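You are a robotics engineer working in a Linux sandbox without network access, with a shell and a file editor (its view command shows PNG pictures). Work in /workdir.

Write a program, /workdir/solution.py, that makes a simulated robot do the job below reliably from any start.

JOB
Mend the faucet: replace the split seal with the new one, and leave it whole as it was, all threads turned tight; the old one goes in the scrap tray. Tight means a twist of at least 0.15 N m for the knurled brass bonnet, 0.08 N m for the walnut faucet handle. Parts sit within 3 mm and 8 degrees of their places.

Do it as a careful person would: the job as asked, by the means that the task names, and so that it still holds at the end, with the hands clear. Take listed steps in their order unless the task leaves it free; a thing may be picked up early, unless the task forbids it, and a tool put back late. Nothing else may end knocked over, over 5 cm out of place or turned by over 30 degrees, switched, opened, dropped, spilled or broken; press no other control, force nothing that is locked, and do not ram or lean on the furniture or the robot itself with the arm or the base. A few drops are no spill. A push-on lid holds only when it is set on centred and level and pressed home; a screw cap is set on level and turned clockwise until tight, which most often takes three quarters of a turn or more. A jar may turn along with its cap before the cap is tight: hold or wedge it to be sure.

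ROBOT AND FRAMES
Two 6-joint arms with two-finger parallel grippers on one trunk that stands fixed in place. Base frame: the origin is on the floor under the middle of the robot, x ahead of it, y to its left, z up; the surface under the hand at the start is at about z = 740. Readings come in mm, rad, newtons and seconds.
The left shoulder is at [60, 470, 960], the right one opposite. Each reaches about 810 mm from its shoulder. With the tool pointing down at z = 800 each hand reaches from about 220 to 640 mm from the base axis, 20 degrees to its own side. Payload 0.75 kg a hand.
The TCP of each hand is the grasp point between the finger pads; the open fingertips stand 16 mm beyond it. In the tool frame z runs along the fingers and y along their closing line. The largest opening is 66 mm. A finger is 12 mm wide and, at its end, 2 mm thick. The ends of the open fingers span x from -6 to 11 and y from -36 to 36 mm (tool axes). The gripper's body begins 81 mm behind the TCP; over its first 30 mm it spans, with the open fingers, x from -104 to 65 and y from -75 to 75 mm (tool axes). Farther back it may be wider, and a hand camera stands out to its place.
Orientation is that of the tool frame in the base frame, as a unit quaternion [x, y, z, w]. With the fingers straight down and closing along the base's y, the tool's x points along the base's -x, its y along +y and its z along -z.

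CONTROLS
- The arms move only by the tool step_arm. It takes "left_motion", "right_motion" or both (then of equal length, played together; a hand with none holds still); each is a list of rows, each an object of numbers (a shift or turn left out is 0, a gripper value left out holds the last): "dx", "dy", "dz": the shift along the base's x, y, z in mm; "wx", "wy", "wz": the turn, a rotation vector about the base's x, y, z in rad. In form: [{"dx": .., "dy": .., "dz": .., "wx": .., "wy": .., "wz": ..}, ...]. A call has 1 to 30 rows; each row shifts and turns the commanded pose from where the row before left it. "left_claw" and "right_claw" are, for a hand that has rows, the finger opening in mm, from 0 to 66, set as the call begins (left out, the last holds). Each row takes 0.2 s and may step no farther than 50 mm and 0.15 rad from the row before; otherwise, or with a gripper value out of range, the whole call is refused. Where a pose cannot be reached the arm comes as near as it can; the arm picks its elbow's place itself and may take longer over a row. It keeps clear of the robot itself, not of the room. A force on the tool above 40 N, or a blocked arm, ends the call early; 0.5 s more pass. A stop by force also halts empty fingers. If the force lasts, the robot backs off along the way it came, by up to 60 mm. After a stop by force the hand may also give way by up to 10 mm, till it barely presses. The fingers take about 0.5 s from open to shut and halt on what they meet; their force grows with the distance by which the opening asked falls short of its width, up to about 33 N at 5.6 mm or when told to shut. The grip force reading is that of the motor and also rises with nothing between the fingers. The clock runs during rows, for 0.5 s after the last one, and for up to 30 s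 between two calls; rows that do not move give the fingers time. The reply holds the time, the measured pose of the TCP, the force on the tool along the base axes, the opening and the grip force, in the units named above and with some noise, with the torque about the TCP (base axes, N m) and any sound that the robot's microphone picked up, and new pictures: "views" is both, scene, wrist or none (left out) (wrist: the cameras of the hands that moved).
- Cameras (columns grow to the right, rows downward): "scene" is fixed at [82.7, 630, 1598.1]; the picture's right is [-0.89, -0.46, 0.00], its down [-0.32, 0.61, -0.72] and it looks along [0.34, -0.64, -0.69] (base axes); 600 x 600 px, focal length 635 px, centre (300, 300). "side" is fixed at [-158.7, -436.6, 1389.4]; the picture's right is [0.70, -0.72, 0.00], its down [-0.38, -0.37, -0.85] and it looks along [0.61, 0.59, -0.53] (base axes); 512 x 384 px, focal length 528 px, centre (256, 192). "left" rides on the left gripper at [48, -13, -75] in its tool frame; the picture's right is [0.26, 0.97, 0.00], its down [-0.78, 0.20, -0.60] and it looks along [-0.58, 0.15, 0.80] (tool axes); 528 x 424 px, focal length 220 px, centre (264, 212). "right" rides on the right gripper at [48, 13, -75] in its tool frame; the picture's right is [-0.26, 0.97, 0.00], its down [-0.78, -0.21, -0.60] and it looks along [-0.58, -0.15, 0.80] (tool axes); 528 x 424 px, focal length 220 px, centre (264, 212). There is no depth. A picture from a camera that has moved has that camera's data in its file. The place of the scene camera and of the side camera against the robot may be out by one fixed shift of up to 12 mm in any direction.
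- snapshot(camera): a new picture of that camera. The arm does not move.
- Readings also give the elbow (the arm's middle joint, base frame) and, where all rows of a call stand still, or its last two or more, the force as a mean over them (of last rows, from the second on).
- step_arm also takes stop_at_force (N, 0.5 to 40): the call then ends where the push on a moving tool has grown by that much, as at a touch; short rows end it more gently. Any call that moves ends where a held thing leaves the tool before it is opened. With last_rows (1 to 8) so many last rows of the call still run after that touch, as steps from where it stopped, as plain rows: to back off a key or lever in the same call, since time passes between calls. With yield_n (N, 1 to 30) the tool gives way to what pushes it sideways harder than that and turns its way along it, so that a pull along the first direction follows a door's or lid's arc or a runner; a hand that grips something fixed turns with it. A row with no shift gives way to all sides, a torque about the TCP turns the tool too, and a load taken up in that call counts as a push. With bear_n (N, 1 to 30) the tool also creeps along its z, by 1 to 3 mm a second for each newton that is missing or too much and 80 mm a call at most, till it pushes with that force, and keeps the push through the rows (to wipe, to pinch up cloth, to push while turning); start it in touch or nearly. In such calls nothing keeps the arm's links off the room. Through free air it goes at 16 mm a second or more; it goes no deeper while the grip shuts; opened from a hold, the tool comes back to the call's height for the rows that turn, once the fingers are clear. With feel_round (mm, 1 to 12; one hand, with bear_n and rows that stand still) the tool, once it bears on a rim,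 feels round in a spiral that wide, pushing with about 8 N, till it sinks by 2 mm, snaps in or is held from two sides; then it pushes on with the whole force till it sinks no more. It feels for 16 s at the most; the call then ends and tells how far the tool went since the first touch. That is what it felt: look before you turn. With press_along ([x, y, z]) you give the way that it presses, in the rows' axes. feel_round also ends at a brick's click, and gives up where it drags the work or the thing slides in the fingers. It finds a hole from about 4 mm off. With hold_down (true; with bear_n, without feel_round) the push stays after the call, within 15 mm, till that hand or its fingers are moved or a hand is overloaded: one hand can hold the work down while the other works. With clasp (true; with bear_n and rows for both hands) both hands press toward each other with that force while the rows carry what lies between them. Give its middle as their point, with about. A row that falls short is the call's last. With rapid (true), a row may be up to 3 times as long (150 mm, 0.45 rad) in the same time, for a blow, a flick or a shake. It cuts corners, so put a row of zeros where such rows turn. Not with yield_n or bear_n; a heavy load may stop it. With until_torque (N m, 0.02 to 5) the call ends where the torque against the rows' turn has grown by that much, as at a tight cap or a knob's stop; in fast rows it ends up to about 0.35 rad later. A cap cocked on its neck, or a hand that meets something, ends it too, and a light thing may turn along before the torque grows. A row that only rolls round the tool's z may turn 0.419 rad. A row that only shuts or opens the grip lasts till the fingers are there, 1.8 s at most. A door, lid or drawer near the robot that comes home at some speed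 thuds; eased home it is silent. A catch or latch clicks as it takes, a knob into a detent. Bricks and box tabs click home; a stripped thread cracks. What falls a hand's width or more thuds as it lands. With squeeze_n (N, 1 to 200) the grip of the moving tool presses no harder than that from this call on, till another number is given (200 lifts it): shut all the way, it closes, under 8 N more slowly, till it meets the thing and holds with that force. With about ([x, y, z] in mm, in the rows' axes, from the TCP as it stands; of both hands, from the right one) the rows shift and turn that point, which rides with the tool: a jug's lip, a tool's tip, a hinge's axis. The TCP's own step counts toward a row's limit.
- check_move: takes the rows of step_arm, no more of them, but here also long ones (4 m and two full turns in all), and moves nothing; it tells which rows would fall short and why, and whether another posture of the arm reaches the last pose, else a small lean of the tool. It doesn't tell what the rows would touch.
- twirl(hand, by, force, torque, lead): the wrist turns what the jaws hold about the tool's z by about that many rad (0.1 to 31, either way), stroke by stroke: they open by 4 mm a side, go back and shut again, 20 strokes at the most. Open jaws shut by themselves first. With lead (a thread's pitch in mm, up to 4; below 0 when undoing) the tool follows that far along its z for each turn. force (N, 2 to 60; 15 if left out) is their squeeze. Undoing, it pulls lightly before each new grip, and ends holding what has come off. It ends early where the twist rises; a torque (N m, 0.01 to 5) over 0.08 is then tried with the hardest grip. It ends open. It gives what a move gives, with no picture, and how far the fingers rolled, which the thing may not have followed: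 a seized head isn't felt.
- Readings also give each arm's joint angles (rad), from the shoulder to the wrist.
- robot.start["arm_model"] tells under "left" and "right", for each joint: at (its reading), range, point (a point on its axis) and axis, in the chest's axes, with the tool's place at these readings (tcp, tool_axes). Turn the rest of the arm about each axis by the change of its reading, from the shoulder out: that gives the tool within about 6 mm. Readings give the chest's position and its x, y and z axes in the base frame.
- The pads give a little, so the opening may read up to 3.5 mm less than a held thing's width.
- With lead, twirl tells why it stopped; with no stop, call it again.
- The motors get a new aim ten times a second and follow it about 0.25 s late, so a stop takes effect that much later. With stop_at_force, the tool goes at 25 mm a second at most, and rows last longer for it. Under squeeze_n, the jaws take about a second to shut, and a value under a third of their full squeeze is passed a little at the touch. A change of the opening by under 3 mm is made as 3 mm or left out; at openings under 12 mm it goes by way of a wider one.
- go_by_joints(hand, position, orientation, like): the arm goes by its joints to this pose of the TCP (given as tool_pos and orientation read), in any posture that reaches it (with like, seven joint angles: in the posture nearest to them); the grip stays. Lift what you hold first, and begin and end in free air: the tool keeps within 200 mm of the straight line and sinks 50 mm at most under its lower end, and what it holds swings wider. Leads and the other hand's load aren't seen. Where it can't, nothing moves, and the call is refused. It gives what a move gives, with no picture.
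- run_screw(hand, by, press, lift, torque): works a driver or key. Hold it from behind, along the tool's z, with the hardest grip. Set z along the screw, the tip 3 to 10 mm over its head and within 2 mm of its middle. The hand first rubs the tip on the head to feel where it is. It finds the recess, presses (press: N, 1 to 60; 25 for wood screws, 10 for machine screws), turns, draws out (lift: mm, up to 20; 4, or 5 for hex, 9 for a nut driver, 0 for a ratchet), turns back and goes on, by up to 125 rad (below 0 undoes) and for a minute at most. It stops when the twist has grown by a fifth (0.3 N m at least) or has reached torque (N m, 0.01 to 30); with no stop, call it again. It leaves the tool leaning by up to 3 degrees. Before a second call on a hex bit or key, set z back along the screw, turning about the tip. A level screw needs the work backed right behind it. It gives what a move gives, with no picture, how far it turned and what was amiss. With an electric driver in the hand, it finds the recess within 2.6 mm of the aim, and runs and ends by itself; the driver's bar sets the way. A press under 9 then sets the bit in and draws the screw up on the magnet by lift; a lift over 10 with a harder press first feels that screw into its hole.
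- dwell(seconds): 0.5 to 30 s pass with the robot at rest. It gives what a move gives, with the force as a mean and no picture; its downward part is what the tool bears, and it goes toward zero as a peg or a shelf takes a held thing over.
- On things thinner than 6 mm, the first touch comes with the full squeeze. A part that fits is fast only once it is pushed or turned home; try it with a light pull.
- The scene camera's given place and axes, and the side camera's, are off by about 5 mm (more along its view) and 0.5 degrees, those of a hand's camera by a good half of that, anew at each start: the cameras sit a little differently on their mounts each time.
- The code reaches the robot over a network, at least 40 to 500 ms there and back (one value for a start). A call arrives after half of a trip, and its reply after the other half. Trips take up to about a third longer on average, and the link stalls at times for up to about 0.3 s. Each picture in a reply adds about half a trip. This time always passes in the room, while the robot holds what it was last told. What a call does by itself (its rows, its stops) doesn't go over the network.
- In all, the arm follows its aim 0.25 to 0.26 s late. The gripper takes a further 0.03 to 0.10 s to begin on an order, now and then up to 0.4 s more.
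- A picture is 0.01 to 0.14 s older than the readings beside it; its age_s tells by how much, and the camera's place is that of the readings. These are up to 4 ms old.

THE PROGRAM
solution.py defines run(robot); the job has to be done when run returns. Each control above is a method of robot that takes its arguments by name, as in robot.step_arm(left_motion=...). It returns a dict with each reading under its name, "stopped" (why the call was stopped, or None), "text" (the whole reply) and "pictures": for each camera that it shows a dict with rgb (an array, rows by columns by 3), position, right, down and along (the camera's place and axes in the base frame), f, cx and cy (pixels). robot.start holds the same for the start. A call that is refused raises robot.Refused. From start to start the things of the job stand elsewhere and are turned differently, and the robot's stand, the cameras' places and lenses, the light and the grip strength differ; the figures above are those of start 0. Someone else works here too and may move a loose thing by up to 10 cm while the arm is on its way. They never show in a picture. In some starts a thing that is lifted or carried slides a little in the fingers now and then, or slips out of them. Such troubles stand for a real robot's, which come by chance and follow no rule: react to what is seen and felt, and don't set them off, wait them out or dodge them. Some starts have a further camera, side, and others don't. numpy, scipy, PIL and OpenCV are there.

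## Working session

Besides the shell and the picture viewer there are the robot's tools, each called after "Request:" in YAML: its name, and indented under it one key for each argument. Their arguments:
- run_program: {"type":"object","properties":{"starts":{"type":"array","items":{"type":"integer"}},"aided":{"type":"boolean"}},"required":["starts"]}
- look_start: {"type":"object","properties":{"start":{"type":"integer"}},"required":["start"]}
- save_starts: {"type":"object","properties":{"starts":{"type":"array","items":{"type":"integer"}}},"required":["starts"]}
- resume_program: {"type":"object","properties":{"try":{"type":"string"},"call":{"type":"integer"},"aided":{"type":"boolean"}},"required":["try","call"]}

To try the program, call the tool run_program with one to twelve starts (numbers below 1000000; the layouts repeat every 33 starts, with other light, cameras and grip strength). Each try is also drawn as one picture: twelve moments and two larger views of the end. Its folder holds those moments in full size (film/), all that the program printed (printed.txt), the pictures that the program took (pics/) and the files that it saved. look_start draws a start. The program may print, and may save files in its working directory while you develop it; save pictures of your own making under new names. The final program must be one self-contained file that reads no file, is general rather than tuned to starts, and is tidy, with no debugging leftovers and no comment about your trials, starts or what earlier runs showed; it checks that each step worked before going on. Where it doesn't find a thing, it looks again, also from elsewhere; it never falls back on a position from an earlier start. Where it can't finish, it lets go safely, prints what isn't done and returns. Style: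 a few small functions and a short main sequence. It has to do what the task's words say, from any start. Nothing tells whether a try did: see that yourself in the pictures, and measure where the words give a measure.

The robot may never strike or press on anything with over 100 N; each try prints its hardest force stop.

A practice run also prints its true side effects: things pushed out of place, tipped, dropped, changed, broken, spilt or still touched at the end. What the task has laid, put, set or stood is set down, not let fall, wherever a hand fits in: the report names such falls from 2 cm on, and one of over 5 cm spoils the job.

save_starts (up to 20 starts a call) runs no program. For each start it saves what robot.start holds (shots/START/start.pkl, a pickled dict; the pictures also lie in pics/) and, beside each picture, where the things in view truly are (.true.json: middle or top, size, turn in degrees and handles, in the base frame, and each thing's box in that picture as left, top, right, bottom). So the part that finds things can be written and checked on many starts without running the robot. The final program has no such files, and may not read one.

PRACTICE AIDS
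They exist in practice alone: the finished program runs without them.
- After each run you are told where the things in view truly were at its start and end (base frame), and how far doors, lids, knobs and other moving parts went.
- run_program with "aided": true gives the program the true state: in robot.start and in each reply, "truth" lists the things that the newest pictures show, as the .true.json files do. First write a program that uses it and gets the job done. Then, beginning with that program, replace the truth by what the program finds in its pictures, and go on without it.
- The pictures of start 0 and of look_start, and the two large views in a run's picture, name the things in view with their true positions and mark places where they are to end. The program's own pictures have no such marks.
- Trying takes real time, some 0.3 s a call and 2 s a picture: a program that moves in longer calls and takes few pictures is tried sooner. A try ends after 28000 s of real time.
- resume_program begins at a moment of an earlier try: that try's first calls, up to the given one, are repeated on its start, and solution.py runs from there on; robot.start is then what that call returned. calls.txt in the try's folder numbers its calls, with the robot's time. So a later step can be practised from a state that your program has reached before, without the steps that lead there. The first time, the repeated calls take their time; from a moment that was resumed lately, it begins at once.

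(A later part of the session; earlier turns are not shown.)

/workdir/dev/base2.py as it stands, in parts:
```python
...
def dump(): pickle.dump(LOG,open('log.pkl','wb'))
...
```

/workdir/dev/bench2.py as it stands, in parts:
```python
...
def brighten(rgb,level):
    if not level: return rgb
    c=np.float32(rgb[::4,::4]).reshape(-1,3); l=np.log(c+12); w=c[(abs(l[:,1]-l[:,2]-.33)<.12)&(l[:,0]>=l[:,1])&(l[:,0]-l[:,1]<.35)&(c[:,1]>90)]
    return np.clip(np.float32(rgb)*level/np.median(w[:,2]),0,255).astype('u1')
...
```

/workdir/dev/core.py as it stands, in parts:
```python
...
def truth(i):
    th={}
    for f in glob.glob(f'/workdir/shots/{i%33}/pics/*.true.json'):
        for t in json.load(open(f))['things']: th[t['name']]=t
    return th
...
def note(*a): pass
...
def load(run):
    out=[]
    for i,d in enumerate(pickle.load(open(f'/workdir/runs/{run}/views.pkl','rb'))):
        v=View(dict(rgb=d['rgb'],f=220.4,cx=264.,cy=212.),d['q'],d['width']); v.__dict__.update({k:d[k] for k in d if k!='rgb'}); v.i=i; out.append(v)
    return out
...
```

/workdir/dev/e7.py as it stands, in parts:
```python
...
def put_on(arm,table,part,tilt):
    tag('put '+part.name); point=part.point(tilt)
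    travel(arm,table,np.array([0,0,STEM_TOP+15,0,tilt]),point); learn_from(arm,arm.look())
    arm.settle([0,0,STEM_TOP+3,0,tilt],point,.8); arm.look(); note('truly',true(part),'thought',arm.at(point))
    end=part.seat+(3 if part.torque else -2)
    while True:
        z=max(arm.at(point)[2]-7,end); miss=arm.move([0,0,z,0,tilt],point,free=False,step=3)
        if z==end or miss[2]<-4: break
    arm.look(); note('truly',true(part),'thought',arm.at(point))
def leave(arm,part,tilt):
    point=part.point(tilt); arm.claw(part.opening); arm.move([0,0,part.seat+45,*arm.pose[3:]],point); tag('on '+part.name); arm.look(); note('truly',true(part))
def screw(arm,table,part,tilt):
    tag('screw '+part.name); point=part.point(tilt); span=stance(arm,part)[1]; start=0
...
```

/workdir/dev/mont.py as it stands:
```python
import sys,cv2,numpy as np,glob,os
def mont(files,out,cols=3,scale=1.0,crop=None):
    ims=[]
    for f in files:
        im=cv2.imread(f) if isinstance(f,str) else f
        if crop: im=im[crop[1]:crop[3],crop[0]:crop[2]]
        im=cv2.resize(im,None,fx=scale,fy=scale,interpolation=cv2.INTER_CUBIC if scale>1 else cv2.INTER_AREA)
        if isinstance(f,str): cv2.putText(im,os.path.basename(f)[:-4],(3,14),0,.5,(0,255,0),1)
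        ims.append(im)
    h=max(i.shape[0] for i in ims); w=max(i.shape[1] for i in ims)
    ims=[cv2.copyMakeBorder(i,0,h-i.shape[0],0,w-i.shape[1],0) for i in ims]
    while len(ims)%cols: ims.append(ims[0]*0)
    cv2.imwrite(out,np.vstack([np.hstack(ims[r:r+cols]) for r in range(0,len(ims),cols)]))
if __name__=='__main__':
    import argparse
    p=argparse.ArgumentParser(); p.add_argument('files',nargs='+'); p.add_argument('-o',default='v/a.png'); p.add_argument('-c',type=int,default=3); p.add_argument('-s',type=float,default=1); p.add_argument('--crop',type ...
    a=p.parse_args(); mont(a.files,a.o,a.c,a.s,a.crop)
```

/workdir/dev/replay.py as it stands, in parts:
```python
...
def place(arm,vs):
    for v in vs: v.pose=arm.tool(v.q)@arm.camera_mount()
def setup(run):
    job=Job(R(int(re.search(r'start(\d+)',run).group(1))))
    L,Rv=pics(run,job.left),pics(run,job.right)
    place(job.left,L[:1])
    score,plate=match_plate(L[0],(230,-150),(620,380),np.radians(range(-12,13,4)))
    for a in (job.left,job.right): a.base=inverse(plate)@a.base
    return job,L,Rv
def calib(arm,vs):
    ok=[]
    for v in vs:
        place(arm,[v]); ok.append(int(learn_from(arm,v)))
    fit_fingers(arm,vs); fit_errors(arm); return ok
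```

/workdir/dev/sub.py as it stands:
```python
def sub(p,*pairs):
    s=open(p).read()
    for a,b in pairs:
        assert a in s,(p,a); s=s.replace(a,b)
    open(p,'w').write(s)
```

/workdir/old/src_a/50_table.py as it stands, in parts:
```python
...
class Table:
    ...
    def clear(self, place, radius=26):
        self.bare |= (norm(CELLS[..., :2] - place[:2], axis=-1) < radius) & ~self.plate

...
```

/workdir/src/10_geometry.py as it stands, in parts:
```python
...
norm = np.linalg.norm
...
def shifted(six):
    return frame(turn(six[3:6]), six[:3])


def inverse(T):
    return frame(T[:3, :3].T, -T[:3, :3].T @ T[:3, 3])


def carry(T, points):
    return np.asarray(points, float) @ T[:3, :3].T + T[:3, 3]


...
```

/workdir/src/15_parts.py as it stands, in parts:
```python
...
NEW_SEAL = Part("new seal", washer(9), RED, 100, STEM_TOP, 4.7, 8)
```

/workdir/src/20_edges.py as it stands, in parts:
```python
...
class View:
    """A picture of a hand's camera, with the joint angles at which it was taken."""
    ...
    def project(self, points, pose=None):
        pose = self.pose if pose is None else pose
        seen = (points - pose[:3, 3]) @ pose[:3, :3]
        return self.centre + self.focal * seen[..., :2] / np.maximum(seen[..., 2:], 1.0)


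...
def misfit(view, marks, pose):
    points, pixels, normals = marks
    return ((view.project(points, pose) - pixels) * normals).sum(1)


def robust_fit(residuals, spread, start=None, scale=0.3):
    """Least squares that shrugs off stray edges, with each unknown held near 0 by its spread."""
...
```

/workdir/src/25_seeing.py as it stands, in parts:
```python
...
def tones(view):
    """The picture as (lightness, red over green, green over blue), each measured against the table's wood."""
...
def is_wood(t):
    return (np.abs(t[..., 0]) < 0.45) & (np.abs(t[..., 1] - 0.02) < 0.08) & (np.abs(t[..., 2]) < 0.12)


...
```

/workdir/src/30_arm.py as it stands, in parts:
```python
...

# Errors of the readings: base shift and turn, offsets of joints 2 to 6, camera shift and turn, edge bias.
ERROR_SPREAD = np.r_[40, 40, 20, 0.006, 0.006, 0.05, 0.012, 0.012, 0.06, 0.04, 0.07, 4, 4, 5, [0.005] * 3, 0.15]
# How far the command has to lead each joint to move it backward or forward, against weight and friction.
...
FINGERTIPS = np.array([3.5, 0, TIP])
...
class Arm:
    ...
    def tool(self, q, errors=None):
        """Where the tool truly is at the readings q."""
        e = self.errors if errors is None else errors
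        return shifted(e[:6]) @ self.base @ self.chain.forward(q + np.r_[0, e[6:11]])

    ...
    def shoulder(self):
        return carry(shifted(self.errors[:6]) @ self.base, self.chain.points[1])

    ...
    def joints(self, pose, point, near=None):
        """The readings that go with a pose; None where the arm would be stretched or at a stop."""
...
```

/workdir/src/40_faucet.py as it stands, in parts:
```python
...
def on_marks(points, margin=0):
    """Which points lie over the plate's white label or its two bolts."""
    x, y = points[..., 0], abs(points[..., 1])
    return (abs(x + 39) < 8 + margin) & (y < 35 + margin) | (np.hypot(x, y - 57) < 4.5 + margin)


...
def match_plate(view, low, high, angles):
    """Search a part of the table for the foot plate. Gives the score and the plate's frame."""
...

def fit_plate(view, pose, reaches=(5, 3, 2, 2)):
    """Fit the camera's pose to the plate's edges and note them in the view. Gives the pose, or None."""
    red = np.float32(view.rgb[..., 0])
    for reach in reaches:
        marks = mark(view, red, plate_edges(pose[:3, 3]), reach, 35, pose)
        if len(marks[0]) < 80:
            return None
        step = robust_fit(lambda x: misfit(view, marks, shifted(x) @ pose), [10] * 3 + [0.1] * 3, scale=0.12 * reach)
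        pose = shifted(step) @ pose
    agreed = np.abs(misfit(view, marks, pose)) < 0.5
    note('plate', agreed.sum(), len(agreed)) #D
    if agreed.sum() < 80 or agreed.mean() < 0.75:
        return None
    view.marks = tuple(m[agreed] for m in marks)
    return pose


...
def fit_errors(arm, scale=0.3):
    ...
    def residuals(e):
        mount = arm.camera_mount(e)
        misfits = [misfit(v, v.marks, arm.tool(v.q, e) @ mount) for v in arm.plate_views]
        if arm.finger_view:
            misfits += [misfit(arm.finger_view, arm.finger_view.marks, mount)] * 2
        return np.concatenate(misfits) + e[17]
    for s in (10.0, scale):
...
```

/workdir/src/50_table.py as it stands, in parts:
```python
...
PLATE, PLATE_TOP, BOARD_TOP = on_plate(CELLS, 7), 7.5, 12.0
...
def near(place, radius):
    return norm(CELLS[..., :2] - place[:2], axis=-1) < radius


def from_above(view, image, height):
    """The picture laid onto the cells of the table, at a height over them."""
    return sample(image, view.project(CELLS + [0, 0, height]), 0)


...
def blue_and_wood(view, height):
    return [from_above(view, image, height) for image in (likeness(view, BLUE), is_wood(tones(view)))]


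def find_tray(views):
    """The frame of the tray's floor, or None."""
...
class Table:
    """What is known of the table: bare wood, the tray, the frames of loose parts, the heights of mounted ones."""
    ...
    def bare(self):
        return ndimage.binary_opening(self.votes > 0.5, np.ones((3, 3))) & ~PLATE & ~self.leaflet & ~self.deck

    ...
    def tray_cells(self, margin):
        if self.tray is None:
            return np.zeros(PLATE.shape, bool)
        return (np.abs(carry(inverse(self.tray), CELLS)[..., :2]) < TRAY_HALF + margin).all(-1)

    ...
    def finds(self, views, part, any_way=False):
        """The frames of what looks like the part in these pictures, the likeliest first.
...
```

```bash
cd /workdir && python3 - <<'E'
import sys; sys.path.insert(0,'dev')
from sub import sub
sub('src/40_faucet.py',('''    """Fit the camera's pose to the plate's edges and note them in the view. Gives the pose, or None."""
''','''    """Fit the camera's pose to the plate's edges and note them in the view. Gives the pose, or None.

    The fit allows for the glare by which, in a bright picture, the light side of each edge spreads.
    """
'''),
('''        step = robust_fit(lambda x: misfit(view, marks, shifted(x) @ pose), [10] * 3 + [0.1] * 3, scale=0.12 * reach)
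        pose = shifted(step) @ pose
    agreed = np.abs(misfit(view, marks, pose)) < 0.5
    note('plate', agreed.sum(), len(agreed)) #D
''','''        step = robust_fit(lambda x: misfit(view, marks, shifted(x) @ pose) + x[6],
                          [10] * 3 + [0.1] * 3 + [0.5], scale=0.12 * reach)
        pose = shifted(step) @ pose
    agreed = np.abs(misfit(view, marks, pose) + step[6]) < 0.5
    note('plate', agreed.sum(), len(agreed), step[6]) #D
'''))
E
cat > dev/an46.py <<'E'
import core
from replay import *
from bench2 import brighten
notes=[]
core.note=lambda *a: notes.append(a)
def one(run,hand,level):
    job,L,Rv=setup(run); arm=getattr(job,hand); vs=(L[:8] if hand=='left' else Rv[:7])
    for v in vs: v.rgb=brighten(v.rgb,level)
    notes.clear()
    try: ok=calib(arm,vs)
    except Trouble as t: print(t); return None,None
    place(arm,vs)
    print(run,hand,level,ok,' '.join('%d/%d:%.1f'%a[1:] for a in notes if a[0]=='plate'),[a[2] for a in notes if a[0]=='fingers'],'bias %.2f'%arm.errors[17],end=' ')
    return arm,vs
for run,hand in eval(sys.argv[1]):
    ref,_=one(run,hand,0); print()
    q=ref.joints(np.array([0,0,140,0,.25] if hand=='left' else [-100,-120,0,0,.1]),FINGERTIPS)
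    for level in eval(sys.argv[2]):
        arm,_=one(run,hand,level)
        if arm: print('tool moved',carry(arm.tool(q),FINGERTIPS)-carry(ref.tool(q),FINGERTIPS))
E
(OMP_NUM_THREADS=1 python3 dev/an46.py "[('039_start125','left'),('039_start124','left'),('039_start125','right')]" [180,215,240] > v/b0.txt & OMP_NUM_THREADS=1 python3 dev/an46.py "[('038_start121','left'),('037_start94','left')]" [180,215,240] > v/b1.txt; OMP_NUM_THREADS=1 python3 dev/an46.py "[('039_start124','right')]" [] >> v/b1.txt; wait; cat v/b0.txt v/b1.txt)
```

```text
039_start125 left 0 [1, 1, 1, 0, 1, 1, 1, 1] 186/186:-0.1 149/149:0.0 196/196:-0.0 141/141:-0.0 136/137:-0.1 188/188:-0.1 175/175:-0.0 [np.int64(67)] bias -0.03 
039_start125 left 180 [1, 1, 1, 0, 1, 1, 1, 1] 186/186:-0.2 151/151:-0.2 197/197:-0.3 136/137:-0.2 135/137:-0.3 187/188:-0.3 176/176:-0.2 [np.int64(74)] bias -0.22 tool moved [ 0.35 -0.3  -0.13]
039_start125 left 215 [1, 1, 1, 0, 1, 1, 1, 1] 186/187:-0.3 149/151:-0.3 193/197:-0.4 137/138:-0.4 135/137:-0.4 186/188:-0.4 175/175:-0.4 [np.int64(74)] bias -0.36 tool moved [ 0.21 -0.29  0.05]
039_start125 left 240 [1, 1, 1, 0, 1, 1, 1, 1] 181/185:-0.4 134/144:-0.4 187/194:-0.5 132/136:-0.4 135/137:-0.5 183/188:-0.6 166/167:-0.5 [np.int64(69)] bias -0.44 tool moved [ 0.04 -0.17  0.2 ]
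039_start124 left 0 [1, 1, 1, 1, 1, 1, 1, 1] 152/158:-0.1 129/141:-0.1 197/197:-0.1 81/81:-0.0 136/136:-0.1 133/134:-0.1 182/187:-0.2 168/168:-0.1 [np.int64(80)] bias -0.09 
039_start124 left 180 [1, 1, 1, 1, 1, 1, 1, 1] 145/158:-0.2 128/147:-0.2 192/201:-0.3 80/83:-0.1 134/136:-0.3 133/134:-0.3 179/187:-0.3 165/168:-0.2 [np.int64(71)] bias -0.24 tool moved [ 0.4  -0.87 -0.39]
039_start124 left 215 [1, 1, 1, 0, 1, 1, 1, 1] 132/160:-0.3 122/148:-0.5 179/201:-0.5 72/83:-0.2 133/137:-0.5 129/134:-0.4 181/187:-0.5 154/172:-0.4 [np.int64(71)] bias -0.41 tool moved [ 0.11 -0.42  0.19]
039_start124 left 240 [1, 1, 1, 0, 1, 1, 1, 1] 125/160:-0.4 113/138:-0.6 176/200:-0.6 68/83:-0.3 127/137:-0.5 128/134:-0.5 182/187:-0.6 144/170:-0.6 [np.int64(68)] bias -0.53 tool moved [-0.14  0.07  0.65]
039_start125 right 0 [1, 1, 0, 1, 1, 1, 1] 136/136:-0.1 123/123:-0.1 141/141:-0.2 157/163:-0.2 178/183:-0.2 155/155:-0.2 [np.int64(80)] bias -0.14 
039_start125 right 180 [1, 0, 0, 1, 1, 1, 1] 131/136:-0.2 140/141:-0.4 158/164:-0.4 176/183:-0.4 154/155:-0.3 [np.int64(80)] bias -0.35 tool moved [0.08 0.18 0.36]
039_start125 right 215 [1, 0, 0, 1, 1, 1, 1] 117/132:-0.4 139/141:-0.6 159/164:-0.6 171/178:-0.6 146/155:-0.5 [np.int64(80)] bias -0.52 tool moved [-0.39 -0.15  0.51]
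039_start125 right 240 [1, 0, 0, 1, 1, 1, 1] 98/116:-0.6 138/141:-0.7 160/164:-0.7 162/172:-0.7 137/152:-0.6 [np.int64(80)] bias -0.61 tool moved [-0.63 -0.46  0.73]
038_start121 left 0 [1, 1, 1, 0, 1, 1, 1, 1] 184/186:-0.1 156/157:-0.0 196/196:-0.0 140/141:-0.0 136/137:-0.1 188/188:-0.1 175/175:-0.1 [np.int64(80)] bias -0.05 
038_start121 left 180 [1, 1, 1, 0, 1, 1, 1, 1] 186/186:-0.1 156/157:-0.1 196/196:-0.1 137/138:-0.1 136/137:-0.1 188/188:-0.1 175/175:-0.1 [np.int64(80)] bias -0.11 tool moved [ 0.11 -0.1  -0.03]
038_start121 left 215 [1, 1, 1, 0, 1, 1, 1, 1] 186/186:-0.2 155/156:-0.1 195/196:-0.2 138/139:-0.2 136/137:-0.2 186/188:-0.2 175/175:-0.2 [np.int64(80)] bias -0.19 tool moved [0.04 0.05 0.11]
038_start121 left 240 [1, 1, 1, 0, 1, 1, 1, 1] 186/186:-0.2 154/155:-0.2 195/196:-0.2 137/138:-0.2 136/137:-0.3 179/188:-0.3 176/176:-0.2 [np.int64(80)] bias -0.23 tool moved [0.01 0.08 0.09]
037_start94 left 0 [1, 1, 1, 0, 1, 1, 1, 1] 192/192:-0.1 146/146:-0.0 197/197:-0.0 142/142:-0.0 132/133:-0.0 188/188:-0.1 175/175:-0.1 [np.int64(80)] bias -0.04 
037_start94 left 180 [1, 1, 1, 0, 1, 1, 1, 1] 192/192:-0.2 145/146:-0.1 197/197:-0.2 142/142:-0.2 132/133:-0.2 187/188:-0.3 175/175:-0.2 [np.int64(80)] bias -0.19 tool moved [ 0.29 -0.2  -0.03]
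037_start94 left 215 [1, 1, 1, 0, 1, 1, 1, 1] 190/192:-0.3 143/147:-0.2 196/198:-0.4 141/142:-0.3 133/134:-0.4 186/188:-0.4 176/176:-0.4 [np.int64(80)] bias -0.32 tool moved [ 0.12 -0.18  0.08]
037_start94 left 240 [1, 1, 1, 0, 1, 1, 1, 1] 189/192:-0.4 135/142:-0.3 193/197:-0.5 138/140:-0.4 133/134:-0.4 183/188:-0.5 173/173:-0.4 [np.int64(80)] bias -0.41 tool moved [-0.02 -0.14  0.13]
039_start124 right 0 [1, 1, 0, 1, 1, 1, 0] 107/139:-0.5 173/188:-0.3 119/127:-0.3 110/119:-0.7 150/168:-0.5 102/145:-0.3 102/145:-0.3 [np.int64(80)] bias -0.38 
```

```bash
cd /workdir && cp src/40_faucet.py /tmp/40_one.py && cp src/30_arm.py /tmp/30_one.py && python3 - <<'E'
import sys; sys.path.insert(0,'dev')
from sub import sub
sub('src/40_faucet.py',('''def fit_plate(view, pose, reaches=(5, 3, 2, 2)):
    """Fit the camera's pose to the plate's edges and note them in the view. Gives the pose, or None.

    The fit allows for the glare by which, in a bright picture, the light side of each edge spreads.
    """
''','''def glare(marks, of_wood, of_white):
    """By how many pixels the light side of each of the plate's edges spreads, as it does in a bright picture."""
    return np.where(on_marks(marks[0], 1), of_white, of_wood)


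def fit_plate(view, pose, reaches=(5, 3, 2, 2)):
    """Fit the camera's pose to the plate's edges and note them in the view. Gives the pose, or None."""
'''),
(''' + x[6],
                          [10] * 3 + [0.1] * 3 + [0.5], scale''',''' + glare(marks, *x[6:]),
                          [10] * 3 + [0.1] * 3 + [0.3] * 2, scale'''),
('+ step[6]) <','+ glare(marks, *step[6:])) <'),
('''arm.tool(v.q, e) @ mount) for v''','''arm.tool(v.q, e) @ mount) + glare(v.marks, *e[17:]) for v'''),
('''arm.finger_view.marks, mount)] * 2''','''arm.finger_view.marks, mount) + e[17]] * 2'''),
('np.concatenate(misfits) + e[17]','np.concatenate(misfits)'))
sub('src/30_arm.py',('camera shift and turn, edge bias.','camera shift and turn, glare.'),('[0.005] * 3, 0.15]','[0.005] * 3, 0.2, 0.2]'))
E
sed -i "s/'bias %.2f'%arm.errors\[17\]/'bias',arm.errors[17:]/" dev/an46.py
(OMP_NUM_THREADS=1 python3 dev/an46.py "[('039_start125','left'),('039_start124','left'),('039_start125','right')]" [180,215,240] > v/b0.txt & OMP_NUM_THREADS=1 python3 dev/an46.py "[('038_start121','left'),('037_start94','left')]" [180,215,240] > v/b1.txt; OMP_NUM_THREADS=1 python3 dev/an46.py "[('039_start124','right')]" [] >> v/b1.txt; wait; cat v/b0.txt v/b1.txt | sed 's/\[[01, ]*\]//; s/np.int64//')
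```

```text
039_start125 left 0  186/186:-0.0 149/149:0.0 196/196:-0.0 141/141:-0.1 136/137:-0.1 188/188:-0.0 175/175:-0.0 [(68)] bias [-0.03 -0.02] 
039_start125 left 180  186/186:-0.1 150/150:-0.0 197/197:-0.1 137/137:-0.1 136/137:-0.1 187/188:-0.1 175/175:-0.1 [(72)] bias [-0.14 -0.29] tool moved [-0.    0.08  0.53]
039_start125 left 215  183/187:-0.2 144/150:-0.1 192/197:-0.2 134/137:-0.2 134/137:-0.2 186/188:-0.2 173/176:-0.2 [(70)] bias [-0.28 -0.42] tool moved [-0.1   0.1   0.73]
039_start125 left 240  177/185:-0.3 126/141:-0.1 184/194:-0.2 126/136:-0.2 130/137:-0.3 174/188:-0.3 160/169:-0.2 [(67)] bias [-0.35 -0.49] tool moved [-0.33  0.29  1.01]
039_start124 left 0  152/158:0.0 130/141:-0.0 197/197:-0.0 81/81:0.0 136/136:-0.1 133/134:-0.1 183/187:-0.1 168/168:0.0 [(80)] bias [-0.04 -0.14] 
039_start124 left 180  151/158:-0.0 128/147:-0.0 197/201:-0.0 83/83:-0.0 135/136:-0.1 133/134:-0.1 183/187:-0.1 168/168:-0.0 [(67)] bias [-0.08 -0.4 ] tool moved [-0.12 -0.28  0.5 ]
039_start124 left 215  123/159:-0.1 112/147:-0.0 178/201:-0.2 70/83:-0.0 125/136:-0.2 122/134:-0.2 183/187:-0.2 143/172:-0.1 [(67)] bias [-0.27 -0.49] tool moved [-0.49  0.11  0.87]
039_start124 left 240  113/158:-0.2 93/134:-0.1 163/202:-0.3 67/83:-0.1 117/135:-0.2 105/134:-0.2 169/187:-0.3 122/169:-0.1 122/169:-0.1 [(75)] bias [-0.45 -0.4 ] tool moved [0.63 0.91 0.71]
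039_start125 right 0  136/136:0.0 123/123:-0.0 141/141:-0.1 157/163:-0.2 178/183:-0.1 155/155:-0.1 [(80)] bias [-0.09 -0.18] 
039_start125 right 180  128/136:-0.0 140/141:-0.3 158/164:-0.2 172/184:-0.2 146/155:-0.2 [(80)] bias [-0.26 -0.43] tool moved [-0.32 -0.03  0.48]
039_start125 right 215  114/134:-0.1 135/141:-0.3 149/164:-0.3 138/177:-0.3 128/154:-0.3 [(80)] bias [-0.43 -0.49] tool moved [-1.03 -0.28  0.32]
039_start125 right 240  90/121:-0.1 116/141:-0.3 130/164:-0.3 115/173:-0.3 120/153:-0.3 [(80)] bias [-0.47 -0.35] tool moved [-0.58 -1.22  1.43]
038_start121 left 0  184/186:-0.0 156/157:-0.0 196/196:-0.0 140/141:-0.1 136/137:-0.1 188/188:-0.0 175/175:-0.0 [(80)] bias [-0.06 -0.04] 
038_start121 left 180  186/186:-0.1 156/157:-0.0 196/196:-0.1 137/138:-0.1 136/137:-0.1 187/188:-0.1 175/175:-0.0 [(80)] bias [-0.09 -0.12] tool moved [ 0.03 -0.01  0.14]
038_start121 left 215  186/186:-0.1 155/156:-0.1 196/196:-0.1 139/140:-0.2 136/137:-0.2 185/188:-0.2 175/175:-0.1 [(80)] bias [-0.19 -0.18] tool moved [-0.    0.08  0.17]
038_start121 left 240  186/186:-0.2 154/155:-0.1 193/196:-0.1 139/140:-0.2 136/137:-0.2 175/188:-0.2 175/175:-0.2 [(80)] bias [-0.23 -0.22] tool moved [-0.08  0.1   0.15]
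037_start94 left 0  192/192:-0.0 146/146:-0.0 197/197:-0.0 142/142:-0.1 132/133:-0.1 188/188:-0.1 175/175:-0.0 [(80)] bias [-0.02 -0.05] 
037_start94 left 180  193/193:-0.1 145/146:-0.0 197/197:-0.1 142/142:-0.2 132/133:-0.2 188/188:-0.1 175/175:-0.1 [(80)] bias [-0.11 -0.26] tool moved [0.01 0.1  0.44]
037_start94 left 215  191/192:-0.2 141/147:-0.1 195/198:-0.2 142/142:-0.2 133/134:-0.2 186/188:-0.2 175/175:-0.2 [(80)] bias [-0.24 -0.4 ] tool moved [-0.17  0.15  0.62]
037_start94 left 240  190/192:-0.2 128/141:-0.1 193/198:-0.2 134/139:-0.3 129/134:-0.2 173/188:-0.3 168/172:-0.2 [(80)] bias [-0.31 -0.47] tool moved [-0.42  0.23  0.73]
039_start124 right 0  98/140:-0.0 182/188:-0.0 115/127:-0.0 91/120:-0.1 145/166:-0.3 103/142:-0.1 103/142:-0.1 [(80)] bias [-0.11 -0.51] 
```

```bash
cd /workdir && cp /tmp/40_one.py src/40_faucet.py && cp /tmp/30_one.py src/30_arm.py && python3 - <<'E'
import sys; sys.path.insert(0,'dev')
from sub import sub
sub('src/40_faucet.py',('[0.1] * 3 + [0.5]','[0.1] * 3 + [1.5]'))
sub('src/30_arm.py',('camera shift and turn, edge bias.','camera shift and turn, glare.'),('[0.005] * 3, 0.15]','[0.005] * 3, 0.3]'))
E
(OMP_NUM_THREADS=1 python3 dev/an46.py "[('039_start125','left'),('039_start124','left'),('039_start125','right')]" [180,240] > v/b0.txt & OMP_NUM_THREADS=1 python3 dev/an46.py "[('037_start94','left')]" [180,240] > v/b1.txt; OMP_NUM_THREADS=1 python3 dev/an46.py "[('039_start124','right')]" [] >> v/b1.txt; wait; cat v/b0.txt v/b1.txt | sed 's/\[[01, ]*\]//; s/np.int64//')
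```

```text
039_start125 left 0  186/186:-0.1 149/149:0.0 196/196:-0.0 141/141:-0.0 136/137:-0.1 188/188:-0.1 175/175:-0.0 [(67)] bias [-0.03] 
039_start125 left 180  186/186:-0.2 151/151:-0.2 197/197:-0.3 135/136:-0.2 135/137:-0.3 187/188:-0.3 176/176:-0.3 [(74)] bias [-0.23] tool moved [ 0.38 -0.33 -0.21]
039_start125 left 240  180/185:-0.4 136/143:-0.4 187/193:-0.5 132/136:-0.5 135/137:-0.5 180/188:-0.6 168/168:-0.5 [(71)] bias [-0.47] tool moved [ 0.14 -0.28 -0.02]
039_start124 left 0  152/158:-0.1 129/141:-0.1 197/197:-0.1 81/81:-0.0 136/136:-0.1 133/134:-0.1 182/187:-0.2 168/168:-0.1 [(80)] bias [-0.1] 
039_start124 left 180  146/158:-0.2 126/147:-0.3 192/201:-0.3 81/83:-0.1 135/137:-0.3 133/134:-0.3 178/187:-0.3 165/168:-0.2 [(72)] bias [-0.26] tool moved [ 0.44 -0.9  -0.48]
039_start124 left 240  144/159:-0.6 116/138:-0.7 181/200:-0.6 71/83:-0.5 133/137:-0.6 130/134:-0.6 181/187:-0.6 141/170:-0.6 [(69)] bias [-0.6] tool moved [ 0.09 -0.27  0.2 ]
039_start125 right 0  136/136:-0.1 123/123:-0.1 141/141:-0.2 157/163:-0.2 178/183:-0.2 155/155:-0.2 [(80)] bias [-0.15] 
039_start125 right 180  132/136:-0.3 140/141:-0.5 157/164:-0.4 177/183:-0.5 154/155:-0.4 [(80)] bias [-0.39] tool moved [0.25 0.3  0.23]
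039_start125 right 240  101/116:-0.7 139/141:-0.7 160/164:-0.7 164/173:-0.8 145/153:-0.6 [(80)] bias [-0.68] tool moved [-0.22 -0.18  0.45]
037_start94 left 0  192/192:-0.1 146/146:-0.0 197/197:-0.0 142/142:-0.0 132/133:-0.0 188/188:-0.1 175/175:-0.1 [(80)] bias [-0.04] 
037_start94 left 180  192/192:-0.2 145/146:-0.1 197/197:-0.2 142/142:-0.2 132/133:-0.3 187/188:-0.3 174/174:-0.2 [(80)] bias [-0.2] tool moved [ 0.33 -0.22 -0.08]
037_start94 left 240  189/192:-0.4 137/142:-0.3 192/197:-0.5 139/140:-0.5 133/134:-0.5 183/188:-0.6 173/173:-0.5 [(80)] bias [-0.44] tool moved [ 0.1  -0.2  -0.02]
039_start124 right 0  106/141:-0.6 174/188:-0.3 114/128:-0.5 110/119:-0.7 153/168:-0.6 114/147:-0.6 [(80)] bias [-0.5] 
```

Request:
save_starts:
  starts: [112,113,114,115,116,117,118,119,120,122,123,126,127,128,129,130,131,132,133,134]

```text
shots/112: start.pkl, pics/000_scene.true.json, pics/000_right.true.json, pics/000_left.true.json, pics/000_side.true.json
shots/113: start.pkl, pics/000_scene.true.json, pics/000_right.true.json, pics/000_left.true.json, pics/000_side.true.json
shots/114: start.pkl, pics/000_scene.true.json, pics/000_right.true.json, pics/000_left.true.json, pics/000_side.true.json
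shots/115: start.pkl, pics/000_scene.true.json, pics/000_right.true.json, pics/000_left.true.json, pics/000_side.true.json
shots/116: start.pkl, pics/000_scene.true.json, pics/000_right.true.json, pics/000_left.true.json, pics/000_side.true.json
shots/117: start.pkl, pics/000_scene.true.json, pics/000_right.true.json, pics/000_left.true.json, pics/000_side.true.json
shots/118: start.pkl, pics/000_scene.true.json, pics/000_right.true.json, pics/000_left.true.json, pics/000_side.true.json
shots/119: start.pkl, pics/000_scene.true.json, pics/000_right.true.json, pics/000_left.true.json, pics/000_side.true.json
shots/120: start.pkl, pics/000_scene.true.json, pics/000_right.true.json, pics/000_left.true.json, pics/000_side.true.json
shots/122: start.pkl, pics/000_scene.true.json, pics/000_right.true.json, pics/000_left.true.json, pics/000_side.true.json
shots/123: start.pkl, pics/000_scene.true.json, pics/000_right.true.json, pics/000_left.true.json, pics/000_side.true.json
shots/126: start.pkl, pics/000_scene.true.json, pics/000_right.true.json, pics/000_left.true.json, pics/000_side.true.json
shots/127: start.pkl, pics/000_scene.true.json, pics/000_right.true.json, pics/000_left.true.json, pics/000_side.true.json
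shots/128: start.pkl, pics/000_scene.true.json, pics/000_right.true.json, pics/000_left.true.json, pics/000_side.true.json
shots/129: start.pkl, pics/000_scene.true.json, pics/000_right.true.json, pics/000_left.true.json, pics/000_side.true.json
shots/130: start.pkl, pics/000_scene.true.json, pics/000_right.true.json, pics/000_left.true.json, pics/000_side.true.json
shots/131: start.pkl, pics/000_scene.true.json, pics/000_right.true.json, pics/000_left.true.json, pics/000_side.true.json
shots/132: start.pkl, pics/000_scene.true.json, pics/000_right.true.json, pics/000_left.true.json, pics/000_side.true.json
shots/133: start.pkl, pics/000_scene.true.json, pics/000_right.true.json, pics/000_left.true.json, pics/000_side.true.json
shots/134: start.pkl, pics/000_scene.true.json, pics/000_right.true.json, pics/000_left.true.json, pics/000_side.true.json
```

```bash
cd /workdir && cat > dev/an47.py <<'E'
"""calibrate the runs' pictures offline and store the views"""
from replay import *
for run in sys.argv[1:]:
    job,L,Rv=setup(run)
    calib(job.left,L[:8]); place(job.left,L)
    if len(Rv)>7: calib(job.right,Rv[:7]); place(job.right,Rv)
    pickle.dump(dict(L=[v.__dict__ for v in L],R=[v.__dict__ for v in Rv],shoulder=job.left.shoulder()),open(f'/tmp/{run}.pkl','wb'))
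E
(OMP_NUM_THREADS=1 python3 dev/an47.py 038_start1{12,13,14,15,16,17,18,19,20,21,22,23} & OMP_NUM_THREADS=1 python3 dev/an47.py 039_start1{24,25,26,27,28,29,30,31,32,33,34} 036_start111; wait); ls /tmp/*.pkl | wc -l
cat >> dev/replay.py <<'E'
def stored(f,level=0):
    from bench2 import brighten
    d=pickle.load(open(f,'rb'))
    def mk(o):
        v=View.__new__(View); v.__dict__.update(o); v.rgb=brighten(v.rgb,level); return v
    return [mk(o) for o in d['L']],[mk(o) for o in d['R']],d['shoulder']
E
cat > dev/an48.py <<'E'
import core,warnings
warnings.simplefilter('ignore')
from replay import *
notes=[]
core.note=lambda *a: notes.append(a)
ims=[]
for f in sorted(glob.glob('/tmp/03*_start*.pkl'))[int(sys.argv[1])::2]:
    n=int(re.search(r'start(\d+)',f).group(1)); th=truth(n); F=np.array(th['walnut faucet handle']['centre'][:2]); line=str(n)
    for level in (0,180,215,240):
        L,Rv,sh=stored(f,level); notes.clear(); t=Table(L[:8],sh); fs=t.finds(L[:8],NEW_SEAL)
        line+=' | tray %.2f bare %d leaf %d seal %s'%(notes[0][1],t.bare().sum()//100,t.leaflet.sum()//100,'%.0f'%norm(fs[0][:2,3]+F-th['new seal']['centre'][:2]) if fs else '-')
        im=np.zeros(PLATE.shape+(3,),'u1'); im[t.bare()]=(90,160,200); im[t.leaflet]=255; im[t.tray_cells(0)]=(255,80,0); im[PLATE]=80; ims.append(im[::-1,::-1].copy())
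    print(line)
mont(ims[:24],f'v/{"ab"[int(sys.argv[1])]}.png',4,1.2)
E
(OMP_NUM_THREADS=1 python3 dev/an48.py 0 > v/b0.txt & OMP_NUM_THREADS=1 python3 dev/an48.py 1 > v/b1.txt; wait; cat v/b0.txt v/b1.txt)
```

```text
14
112 | tray 0.97 bare 197 leaf 17 seal 0 | tray 0.97 bare 196 leaf 17 seal 2 | tray 0.98 bare 200 leaf 16 seal 3 | tray 0.96 bare 129 leaf 48 seal -
114 | tray 0.99 bare 187 leaf 28 seal 0 | tray 0.99 bare 185 leaf 27 seal 1 | tray 0.99 bare 186 leaf 27 seal 2 | tray 0.92 bare 113 leaf 60 seal -
116 | tray 0.97 bare 189 leaf 26 seal 1 | tray 0.97 bare 186 leaf 26 seal 1 | tray 0.98 bare 186 leaf 25 seal 2 | tray 0.97 bare 99 leaf 70 seal 3
118 | tray 0.93 bare 167 leaf 27 seal 1 | tray 0.95 bare 154 leaf 25 seal 2 | tray 0.92 bare 138 leaf 44 seal 3 | tray 0.89 bare 100 leaf 62 seal 4
120 | tray 0.93 bare 192 leaf 31 seal 282 | tray 0.93 bare 192 leaf 33 seal 282 | tray 0.93 bare 189 leaf 33 seal 280 | tray 0.93 bare 74 leaf 71 seal -
122 | tray 1.02 bare 165 leaf 29 seal 0 | tray 1.01 bare 161 leaf 29 seal 1 | tray 1.01 bare 161 leaf 29 seal 2 | tray 1.01 bare 78 leaf 72 seal -
124 | tray 0.99 bare 176 leaf 17 seal 0 | tray 0.99 bare 170 leaf 19 seal 0 | tray 0.98 bare 163 leaf 24 seal 2 | tray 0.98 bare 80 leaf 68 seal 3
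113 | tray 1.01 bare 214 leaf 2 seal 0 | tray 1.01 bare 212 leaf 2 seal 0 | tray 1.02 bare 215 leaf 1 seal 1 | tray 1.01 bare 130 leaf 52 seal 3
115 | tray 1.01 bare 174 leaf 41 seal 0 | tray 1.02 bare 174 leaf 41 seal 2 | tray 1.02 bare 147 leaf 55 seal 3 | tray 1.02 bare 104 leaf 67 seal 4
117 | tray 1.03 bare 206 leaf 9 seal 0 | tray 1.03 bare 204 leaf 9 seal 1 | tray 1.03 bare 206 leaf 9 seal 2 | tray 1.03 bare 131 leaf 50 seal 3
119 | tray 1.00 bare 176 leaf 44 seal 0 | tray 0.99 bare 171 leaf 43 seal 2 | tray 0.96 bare 172 leaf 41 seal 3 | tray 0.84 bare 94 leaf 66 seal -
121 | tray 1.01 bare 186 leaf 38 seal 0 | tray 1.01 bare 176 leaf 37 seal 0 | tray 1.01 bare 175 leaf 39 seal 2 | tray 1.01 bare 106 leaf 48 seal -
123 | tray 1.03 bare 205 leaf 12 seal 1 | tray 1.04 bare 204 leaf 11 seal 0 | tray 1.04 bare 206 leaf 10 seal 2 | tray 1.03 bare 125 leaf 61 seal 2
125 | tray 1.03 bare 194 leaf 23 seal 0 | tray 1.03 bare 192 leaf 23 seal 1 | tray 1.03 bare 194 leaf 23 seal 2 | tray 1.02 bare 85 leaf 67 seal -Traceback (most recent call last):
  File "/workdir/dev/an47.py", line 6, in <module>
    if len(Rv)>7: calib(job.right,Rv[:7]); place(job.right,Rv)
                  ~~~~~^^^^^^^^^^^^^^^^^^
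  File "/workdir/dev/replay.py", line 28, in calib
    fit_fingers(arm,vs); fit_errors(arm); return ok
    ~~~~~~~~~~~^^^^^^^^
  File "/workdir/src/40_faucet.py", line 119, in fit_fingers
    raise Trouble("the fingers do not show in the %s camera" % arm.hand)
core.Trouble: the fingers do not show in the right camera
```

View /workdir/v/a.png

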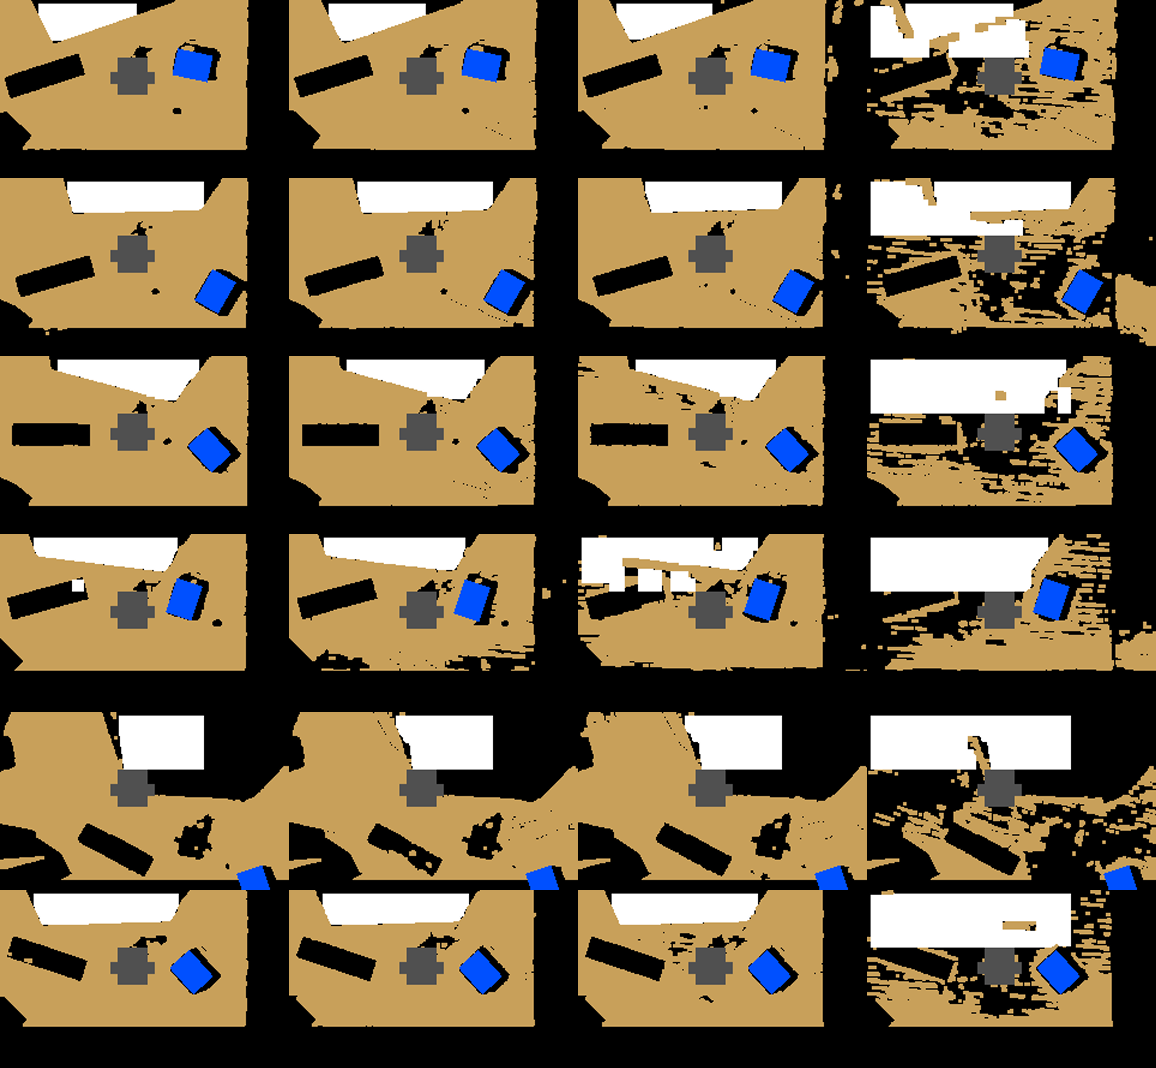

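```bash
cd /workdir && python3 - <<'E'
import sys; sys.path.insert(0,'dev')
from sub import sub
sub('dev/replay.py',('''    place(job.left,L[:1])
    score,plate=match_plate(L[0],(230,-150),(620,380),np.radians(range(-12,13,4)))
''','''    while True:
        place(job.left,L[:1])
        score,plate=match_plate(L[0],(230,-150),(620,380),np.radians(range(-12,13,4)))
        ok=fit_plate(L[0],inverse(plate)@L[0].pose) is not None
        if score>.45 and ok: break
        print(run,'first look rejected',score,plate[:2,3],ok); L=L[1:]
'''))
sub('dev/an47.py',('calib(job.right,Rv[:7])','calib(job.right,Rv[:5])'),('from replay import *','import core\nfrom replay import *'),("    job,L,Rv=setup(run)\n","    core.note=lambda *a: print(run,*a)\n    job,L,Rv=setup(run); core.note=lambda *a:0\n"))
E
(OMP_NUM_THREADS=1 python3 dev/an47.py 038_start120 036_start111 039_start1{26,27,28} & OMP_NUM_THREADS=1 python3 dev/an47.py 039_start1{29,30,31,32,33,34} ; wait) 2>&1 | tail -30; ls /tmp/*.pkl | wc -l
cat > dev/an49.py <<'E'
import core,warnings
warnings.simplefilter('ignore')
from replay import *
res={}
for f in sorted(glob.glob('/tmp/03*_start*.pkl')):
    n=int(re.search(r'start(\d+)',f).group(1)); th=truth(n); F=np.array(th['walnut faucet handle']['centre'][:2])
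    if 'peg board' not in th: continue
    c=np.r_[th['peg board']['centre'][:2]-F,0]; peg=near(c,28)
    L0=stored(f)[0][:8]
    for level in (0,150,160,170,180,200,215):
        for v0,v in zip(L0,stored(f,level)[0][:8]):
            t0=from_above(v0,tones(v0),12); m=peg&(t0[...,0]>0.01)
            w=from_above(v0,is_wood(tones(v0)),0)>.99; w&=near(np.zeros(2),200)
            r=res.setdefault(level,dict(peg=[],wood=[],t=[],l=[]))
            if m.sum()>60: r['peg'].append(from_above(v,is_wood(tones(v)),12)[m].mean()); r['t'].append(np.median(t0[m]@np.linalg.inv(TONES),0))
            r['wood'].append(from_above(v,is_wood(tones(v)),0)[w].mean()); r['l'].append(np.percentile(from_above(v0,tones(v0),0)[w][:,0],[50,90,99]))
print('peg rgb',np.percentile(res[0]['t'],[2,10,50,90],axis=0).T,'wood L',np.percentile(res[0]['l'],[50,90],axis=0))
for l,r in res.items(): print(l,'peg as wood %.2f'%np.mean(r['peg']),'wood as wood',np.percentile(r['wood'],[2,10,50]))
E
sed -i 's/return \[mk(o) for o in d\[.L.\]\],\[mk(o) for o in d\[.R.\]\]/return [mk(o) for o in d["L"][:count]],[mk(o) for o in d["R"][:count]]/; s/def stored(f,level=0)/def stored(f,level=0,count=8)/' dev/replay.py; python3 dev/an49.py
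```

```text
038_start120 first look rejected 0.46695837 [536. 240.] False
038_start120 plate 199 199 0.019494332089085672
036_start111 plate 168 168 -0.14777786938535686
039_start126 plate 187 187 -0.06520629497930938
039_start127 plate 190 190 -0.09211107965035092
039_start128 plate 170 170 -0.010313218976461376
039_start129 first look rejected 0.48911706 [536. 260.] False
039_start129 plate 195 195 0.01120028065014042
039_start130 plate 127 130 0.019118191499577875
039_start131 plate 204 204 -0.08107753614938729
039_start132 plate 200 200 -0.07707887576072364
039_start133 plate 196 196 -0.033485743408792755
039_start134 plate 176 177 -0.07877567245983709
24
peg rgb [[0.05 0.08 0.15 0.25]
 [0.16 0.2  0.25 0.31]
 [0.25 0.29 0.35 0.43]] wood L [[-0.    0.06  0.09]
 [ 0.01  0.09  0.2 ]]
0 peg as wood 0.12 wood as wood [1. 1. 1.]
150 peg as wood 0.45 wood as wood [0.89 0.98 1.  ]
160 peg as wood 0.46 wood as wood [0.98 0.98 0.99]
170 peg as wood 0.40 wood as wood [0.95 0.98 0.99]
180 peg as wood 0.13 wood as wood [0.92 0.96 0.99]
200 peg as wood 0.01 wood as wood [0.89 0.95 0.98]
215 peg as wood 0.00 wood as wood [0.81 0.9  0.97]
```

```bash
cd /workdir && for c in 0.10 0.14; do sed -i -E "s/inv\(TONES\) \+ [0-9.]+,/inv(TONES) + $c,/" src/25_seeing.py; echo cap $c; python3 dev/an49.py | tail -7; done; sed -i -E "s/inv\(TONES\) \+ [0-9.]+,/inv(TONES) - 9.0,/" src/25_seeing.py;  python3 dev/an49.py | tail -7 | head -2;  sed -i -E "s/inv\(TONES\) - [0-9.]+,/inv(TONES) + 0.12,/" src/25_seeing.py
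```

```text
cap 0.10
0 peg as wood 0.01 wood as wood [1. 1. 1.]
150 peg as wood 0.02 wood as wood [0.87 0.98 1.  ]
160 peg as wood 0.02 wood as wood [0.95 0.98 0.99]
170 peg as wood 0.01 wood as wood [0.94 0.98 0.99]
180 peg as wood 0.01 wood as wood [0.92 0.98 0.99]
200 peg as wood 0.01 wood as wood [0.89 0.96 0.99]
215 peg as wood 0.00 wood as wood [0.78 0.9  0.97]
cap 0.14
0 peg as wood 0.02 wood as wood [1. 1. 1.]
150 peg as wood 0.09 wood as wood [0.9  0.99 1.  ]
160 peg as wood 0.04 wood as wood [0.96 0.99 0.99]
170 peg as wood 0.03 wood as wood [0.95 0.98 0.99]
180 peg as wood 0.03 wood as wood [0.94 0.98 0.99]
200 peg as wood 0.01 wood as wood [0.92 0.97 0.99]
215 peg as wood 0.00 wood as wood [0.81 0.92 0.97]
0 peg as wood 0.00 wood as wood [1. 1. 1.]
150 peg as wood 0.00 wood as wood [0.14 0.28 0.7 ]
```

```bash
cd /workdir && sed -i -E "s/inv\(TONES\) \+ [0-9.]+,/inv(TONES) + 0.1,/" src/25_seeing.py && cat > dev/an50.py <<'E'
import core,warnings
warnings.simplefilter('ignore')
from replay import *
from bench2 import brighten
notes=[]
core.note=lambda *a: notes.append(a)
res={}
for f in sorted(glob.glob('/tmp/03*_start*.pkl')):
    n=int(re.search(r'start(\d+)',f).group(1)); th=truth(n); F=np.array(th['walnut faucet handle']['centre'][:2])
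    k=[t for k,t in th.items() if k.startswith('scrap')][0]; c=np.r_[k.get('centre',k.get('top'))[:2]-F,4]
    L,Rv,_=stored(f,0,999)
    vs=[v for v in L[8:]+Rv[5:] if norm(v.pose[:2,3]-c[:2])<75 and v.pose[2,3]<215 and norm(v.project(c)-[264,140])<70][:4]
    for v0 in vs:
        for level in (0,170,215,240):
            v=copy.copy(v0); v.rgb=brighten(v0.rgb,level)
            blue,wood=[cells[near(c,30)].mean() for cells in blue_and_wood(v,4)]
            notes.clear(); find_tray([v]); t=from_above(v,tones(v),4)[near(c,30)]; t=t[(t[:,2]<-.3)&(t[:,0]>-1)]
            res.setdefault((level,v.pose[2,3]>170),[]).append([blue,wood,notes[0][1],*np.median(t,0),n])
for k,r in sorted(res.items()):
    r=np.array(r); print(k,len(r),*[np.percentile(r[:,i],[0,10,50,90,100]) for i in range(6)],sep='  ')
    if k[0]==0: print(r[np.argsort(r[:,0])[:4]])
E
python3 dev/an50.py
```

```text
(0, np.False_)  67  [0.4  0.67 0.79 0.85 0.97]  [0. 0. 0. 0. 0.]  [0.6  0.63 0.73 0.81 0.82]  [-0.71 -0.6  -0.47 -0.29 -0.22]  [-0.6  -0.54 -0.49 -0.43 -0.41]  [-0.68 -0.66 -0.62 -0.57 -0.37]
[[  0.4    0.     0.6   -0.29  -0.5   -0.37 124.  ]
 [  0.49   0.     0.6   -0.57  -0.45  -0.6  129.  ]
 [  0.57   0.     0.6   -0.55  -0.53  -0.63 120.  ]
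 [  0.65   0.     0.64  -0.53  -0.58  -0.67 122.  ]]
(0, np.True_)  22  [0.42 0.75 0.9  0.97 0.99]  [0. 0. 0. 0. 0.]  [0.68 0.74 0.86 0.94 0.99]  [-0.4  -0.35 -0.24 -0.17 -0.1 ]  [-0.56 -0.56 -0.47 -0.43 -0.42]  [-0.68 -0.64 -0.59 -0.54 -0.31]
[[  0.42   0.     0.68  -0.2   -0.56  -0.31 124.  ]
 [  0.67   0.     0.82  -0.19  -0.56  -0.4  124.  ]
 [  0.75   0.     0.85  -0.18  -0.42  -0.55 112.  ]
 [  0.76   0.     0.74  -0.21  -0.43  -0.54 134.  ]]
(170, np.False_)  67  [0.25 0.65 0.78 0.85 0.97]  [0. 0. 0. 0. 0.]  [0.6  0.61 0.7  0.77 0.81]  [-0.72 -0.63 -0.48 -0.27 -0.21]  [-0.68 -0.58 -0.5  -0.41 -0.39]  [-0.69 -0.67 -0.62 -0.56 -0.37]
(170, np.True_)  22  [0.06 0.74 0.88 0.98 1.  ]  [0. 0. 0. 0. 0.]  [0.6  0.74 0.83 0.92 0.96]  [-0.4  -0.34 -0.23 -0.12  0.29]  [-0.59 -0.57 -0.48 -0.43 -0.42]  [-0.67 -0.65 -0.58 -0.53 -0.32]
(215, np.False_)  67  [0.27 0.48 0.73 0.84 0.96]  [0. 0. 0. 0. 0.]  [0.6  0.6  0.68 0.78 0.81]  [-0.67 -0.56 -0.44 -0.2  -0.14]  [-0.69 -0.58 -0.5  -0.41 -0.37]  [-0.69 -0.66 -0.57 -0.42 -0.32]
(215, np.True_)  22  [0.2  0.26 0.67 0.86 0.97]  [0. 0. 0. 0. 0.]  [0.6  0.6  0.71 0.87 0.91]  [-0.4  -0.32 -0.19 -0.12 -0.06]  [-0.6  -0.58 -0.48 -0.43 -0.41]  [-0.58 -0.53 -0.43 -0.3  -0.3 ]
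(240, np.False_)  67  [0.18 0.33 0.68 0.84 0.92]  [0. 0. 0. 0. 0.]  [0.6  0.6  0.6  0.75 0.79]  [-0.57 -0.46 -0.32 -0.07  0.13]  [-0.7  -0.58 -0.5  -0.4  -0.29]  [-0.68 -0.61 -0.54 -0.37 -0.3 ]
(240, np.True_)  22  [0.04 0.05 0.34 0.63 0.86]  [0. 0. 0. 0. 0.]  [0.6  0.6  0.6  0.69 0.86]  [-0.31 -0.22 -0.11  0.06  0.18]  [-0.6  -0.57 -0.46 -0.36 -0.31]  [-0.48 -0.45 -0.33 -0.3  -0.3 ]
```

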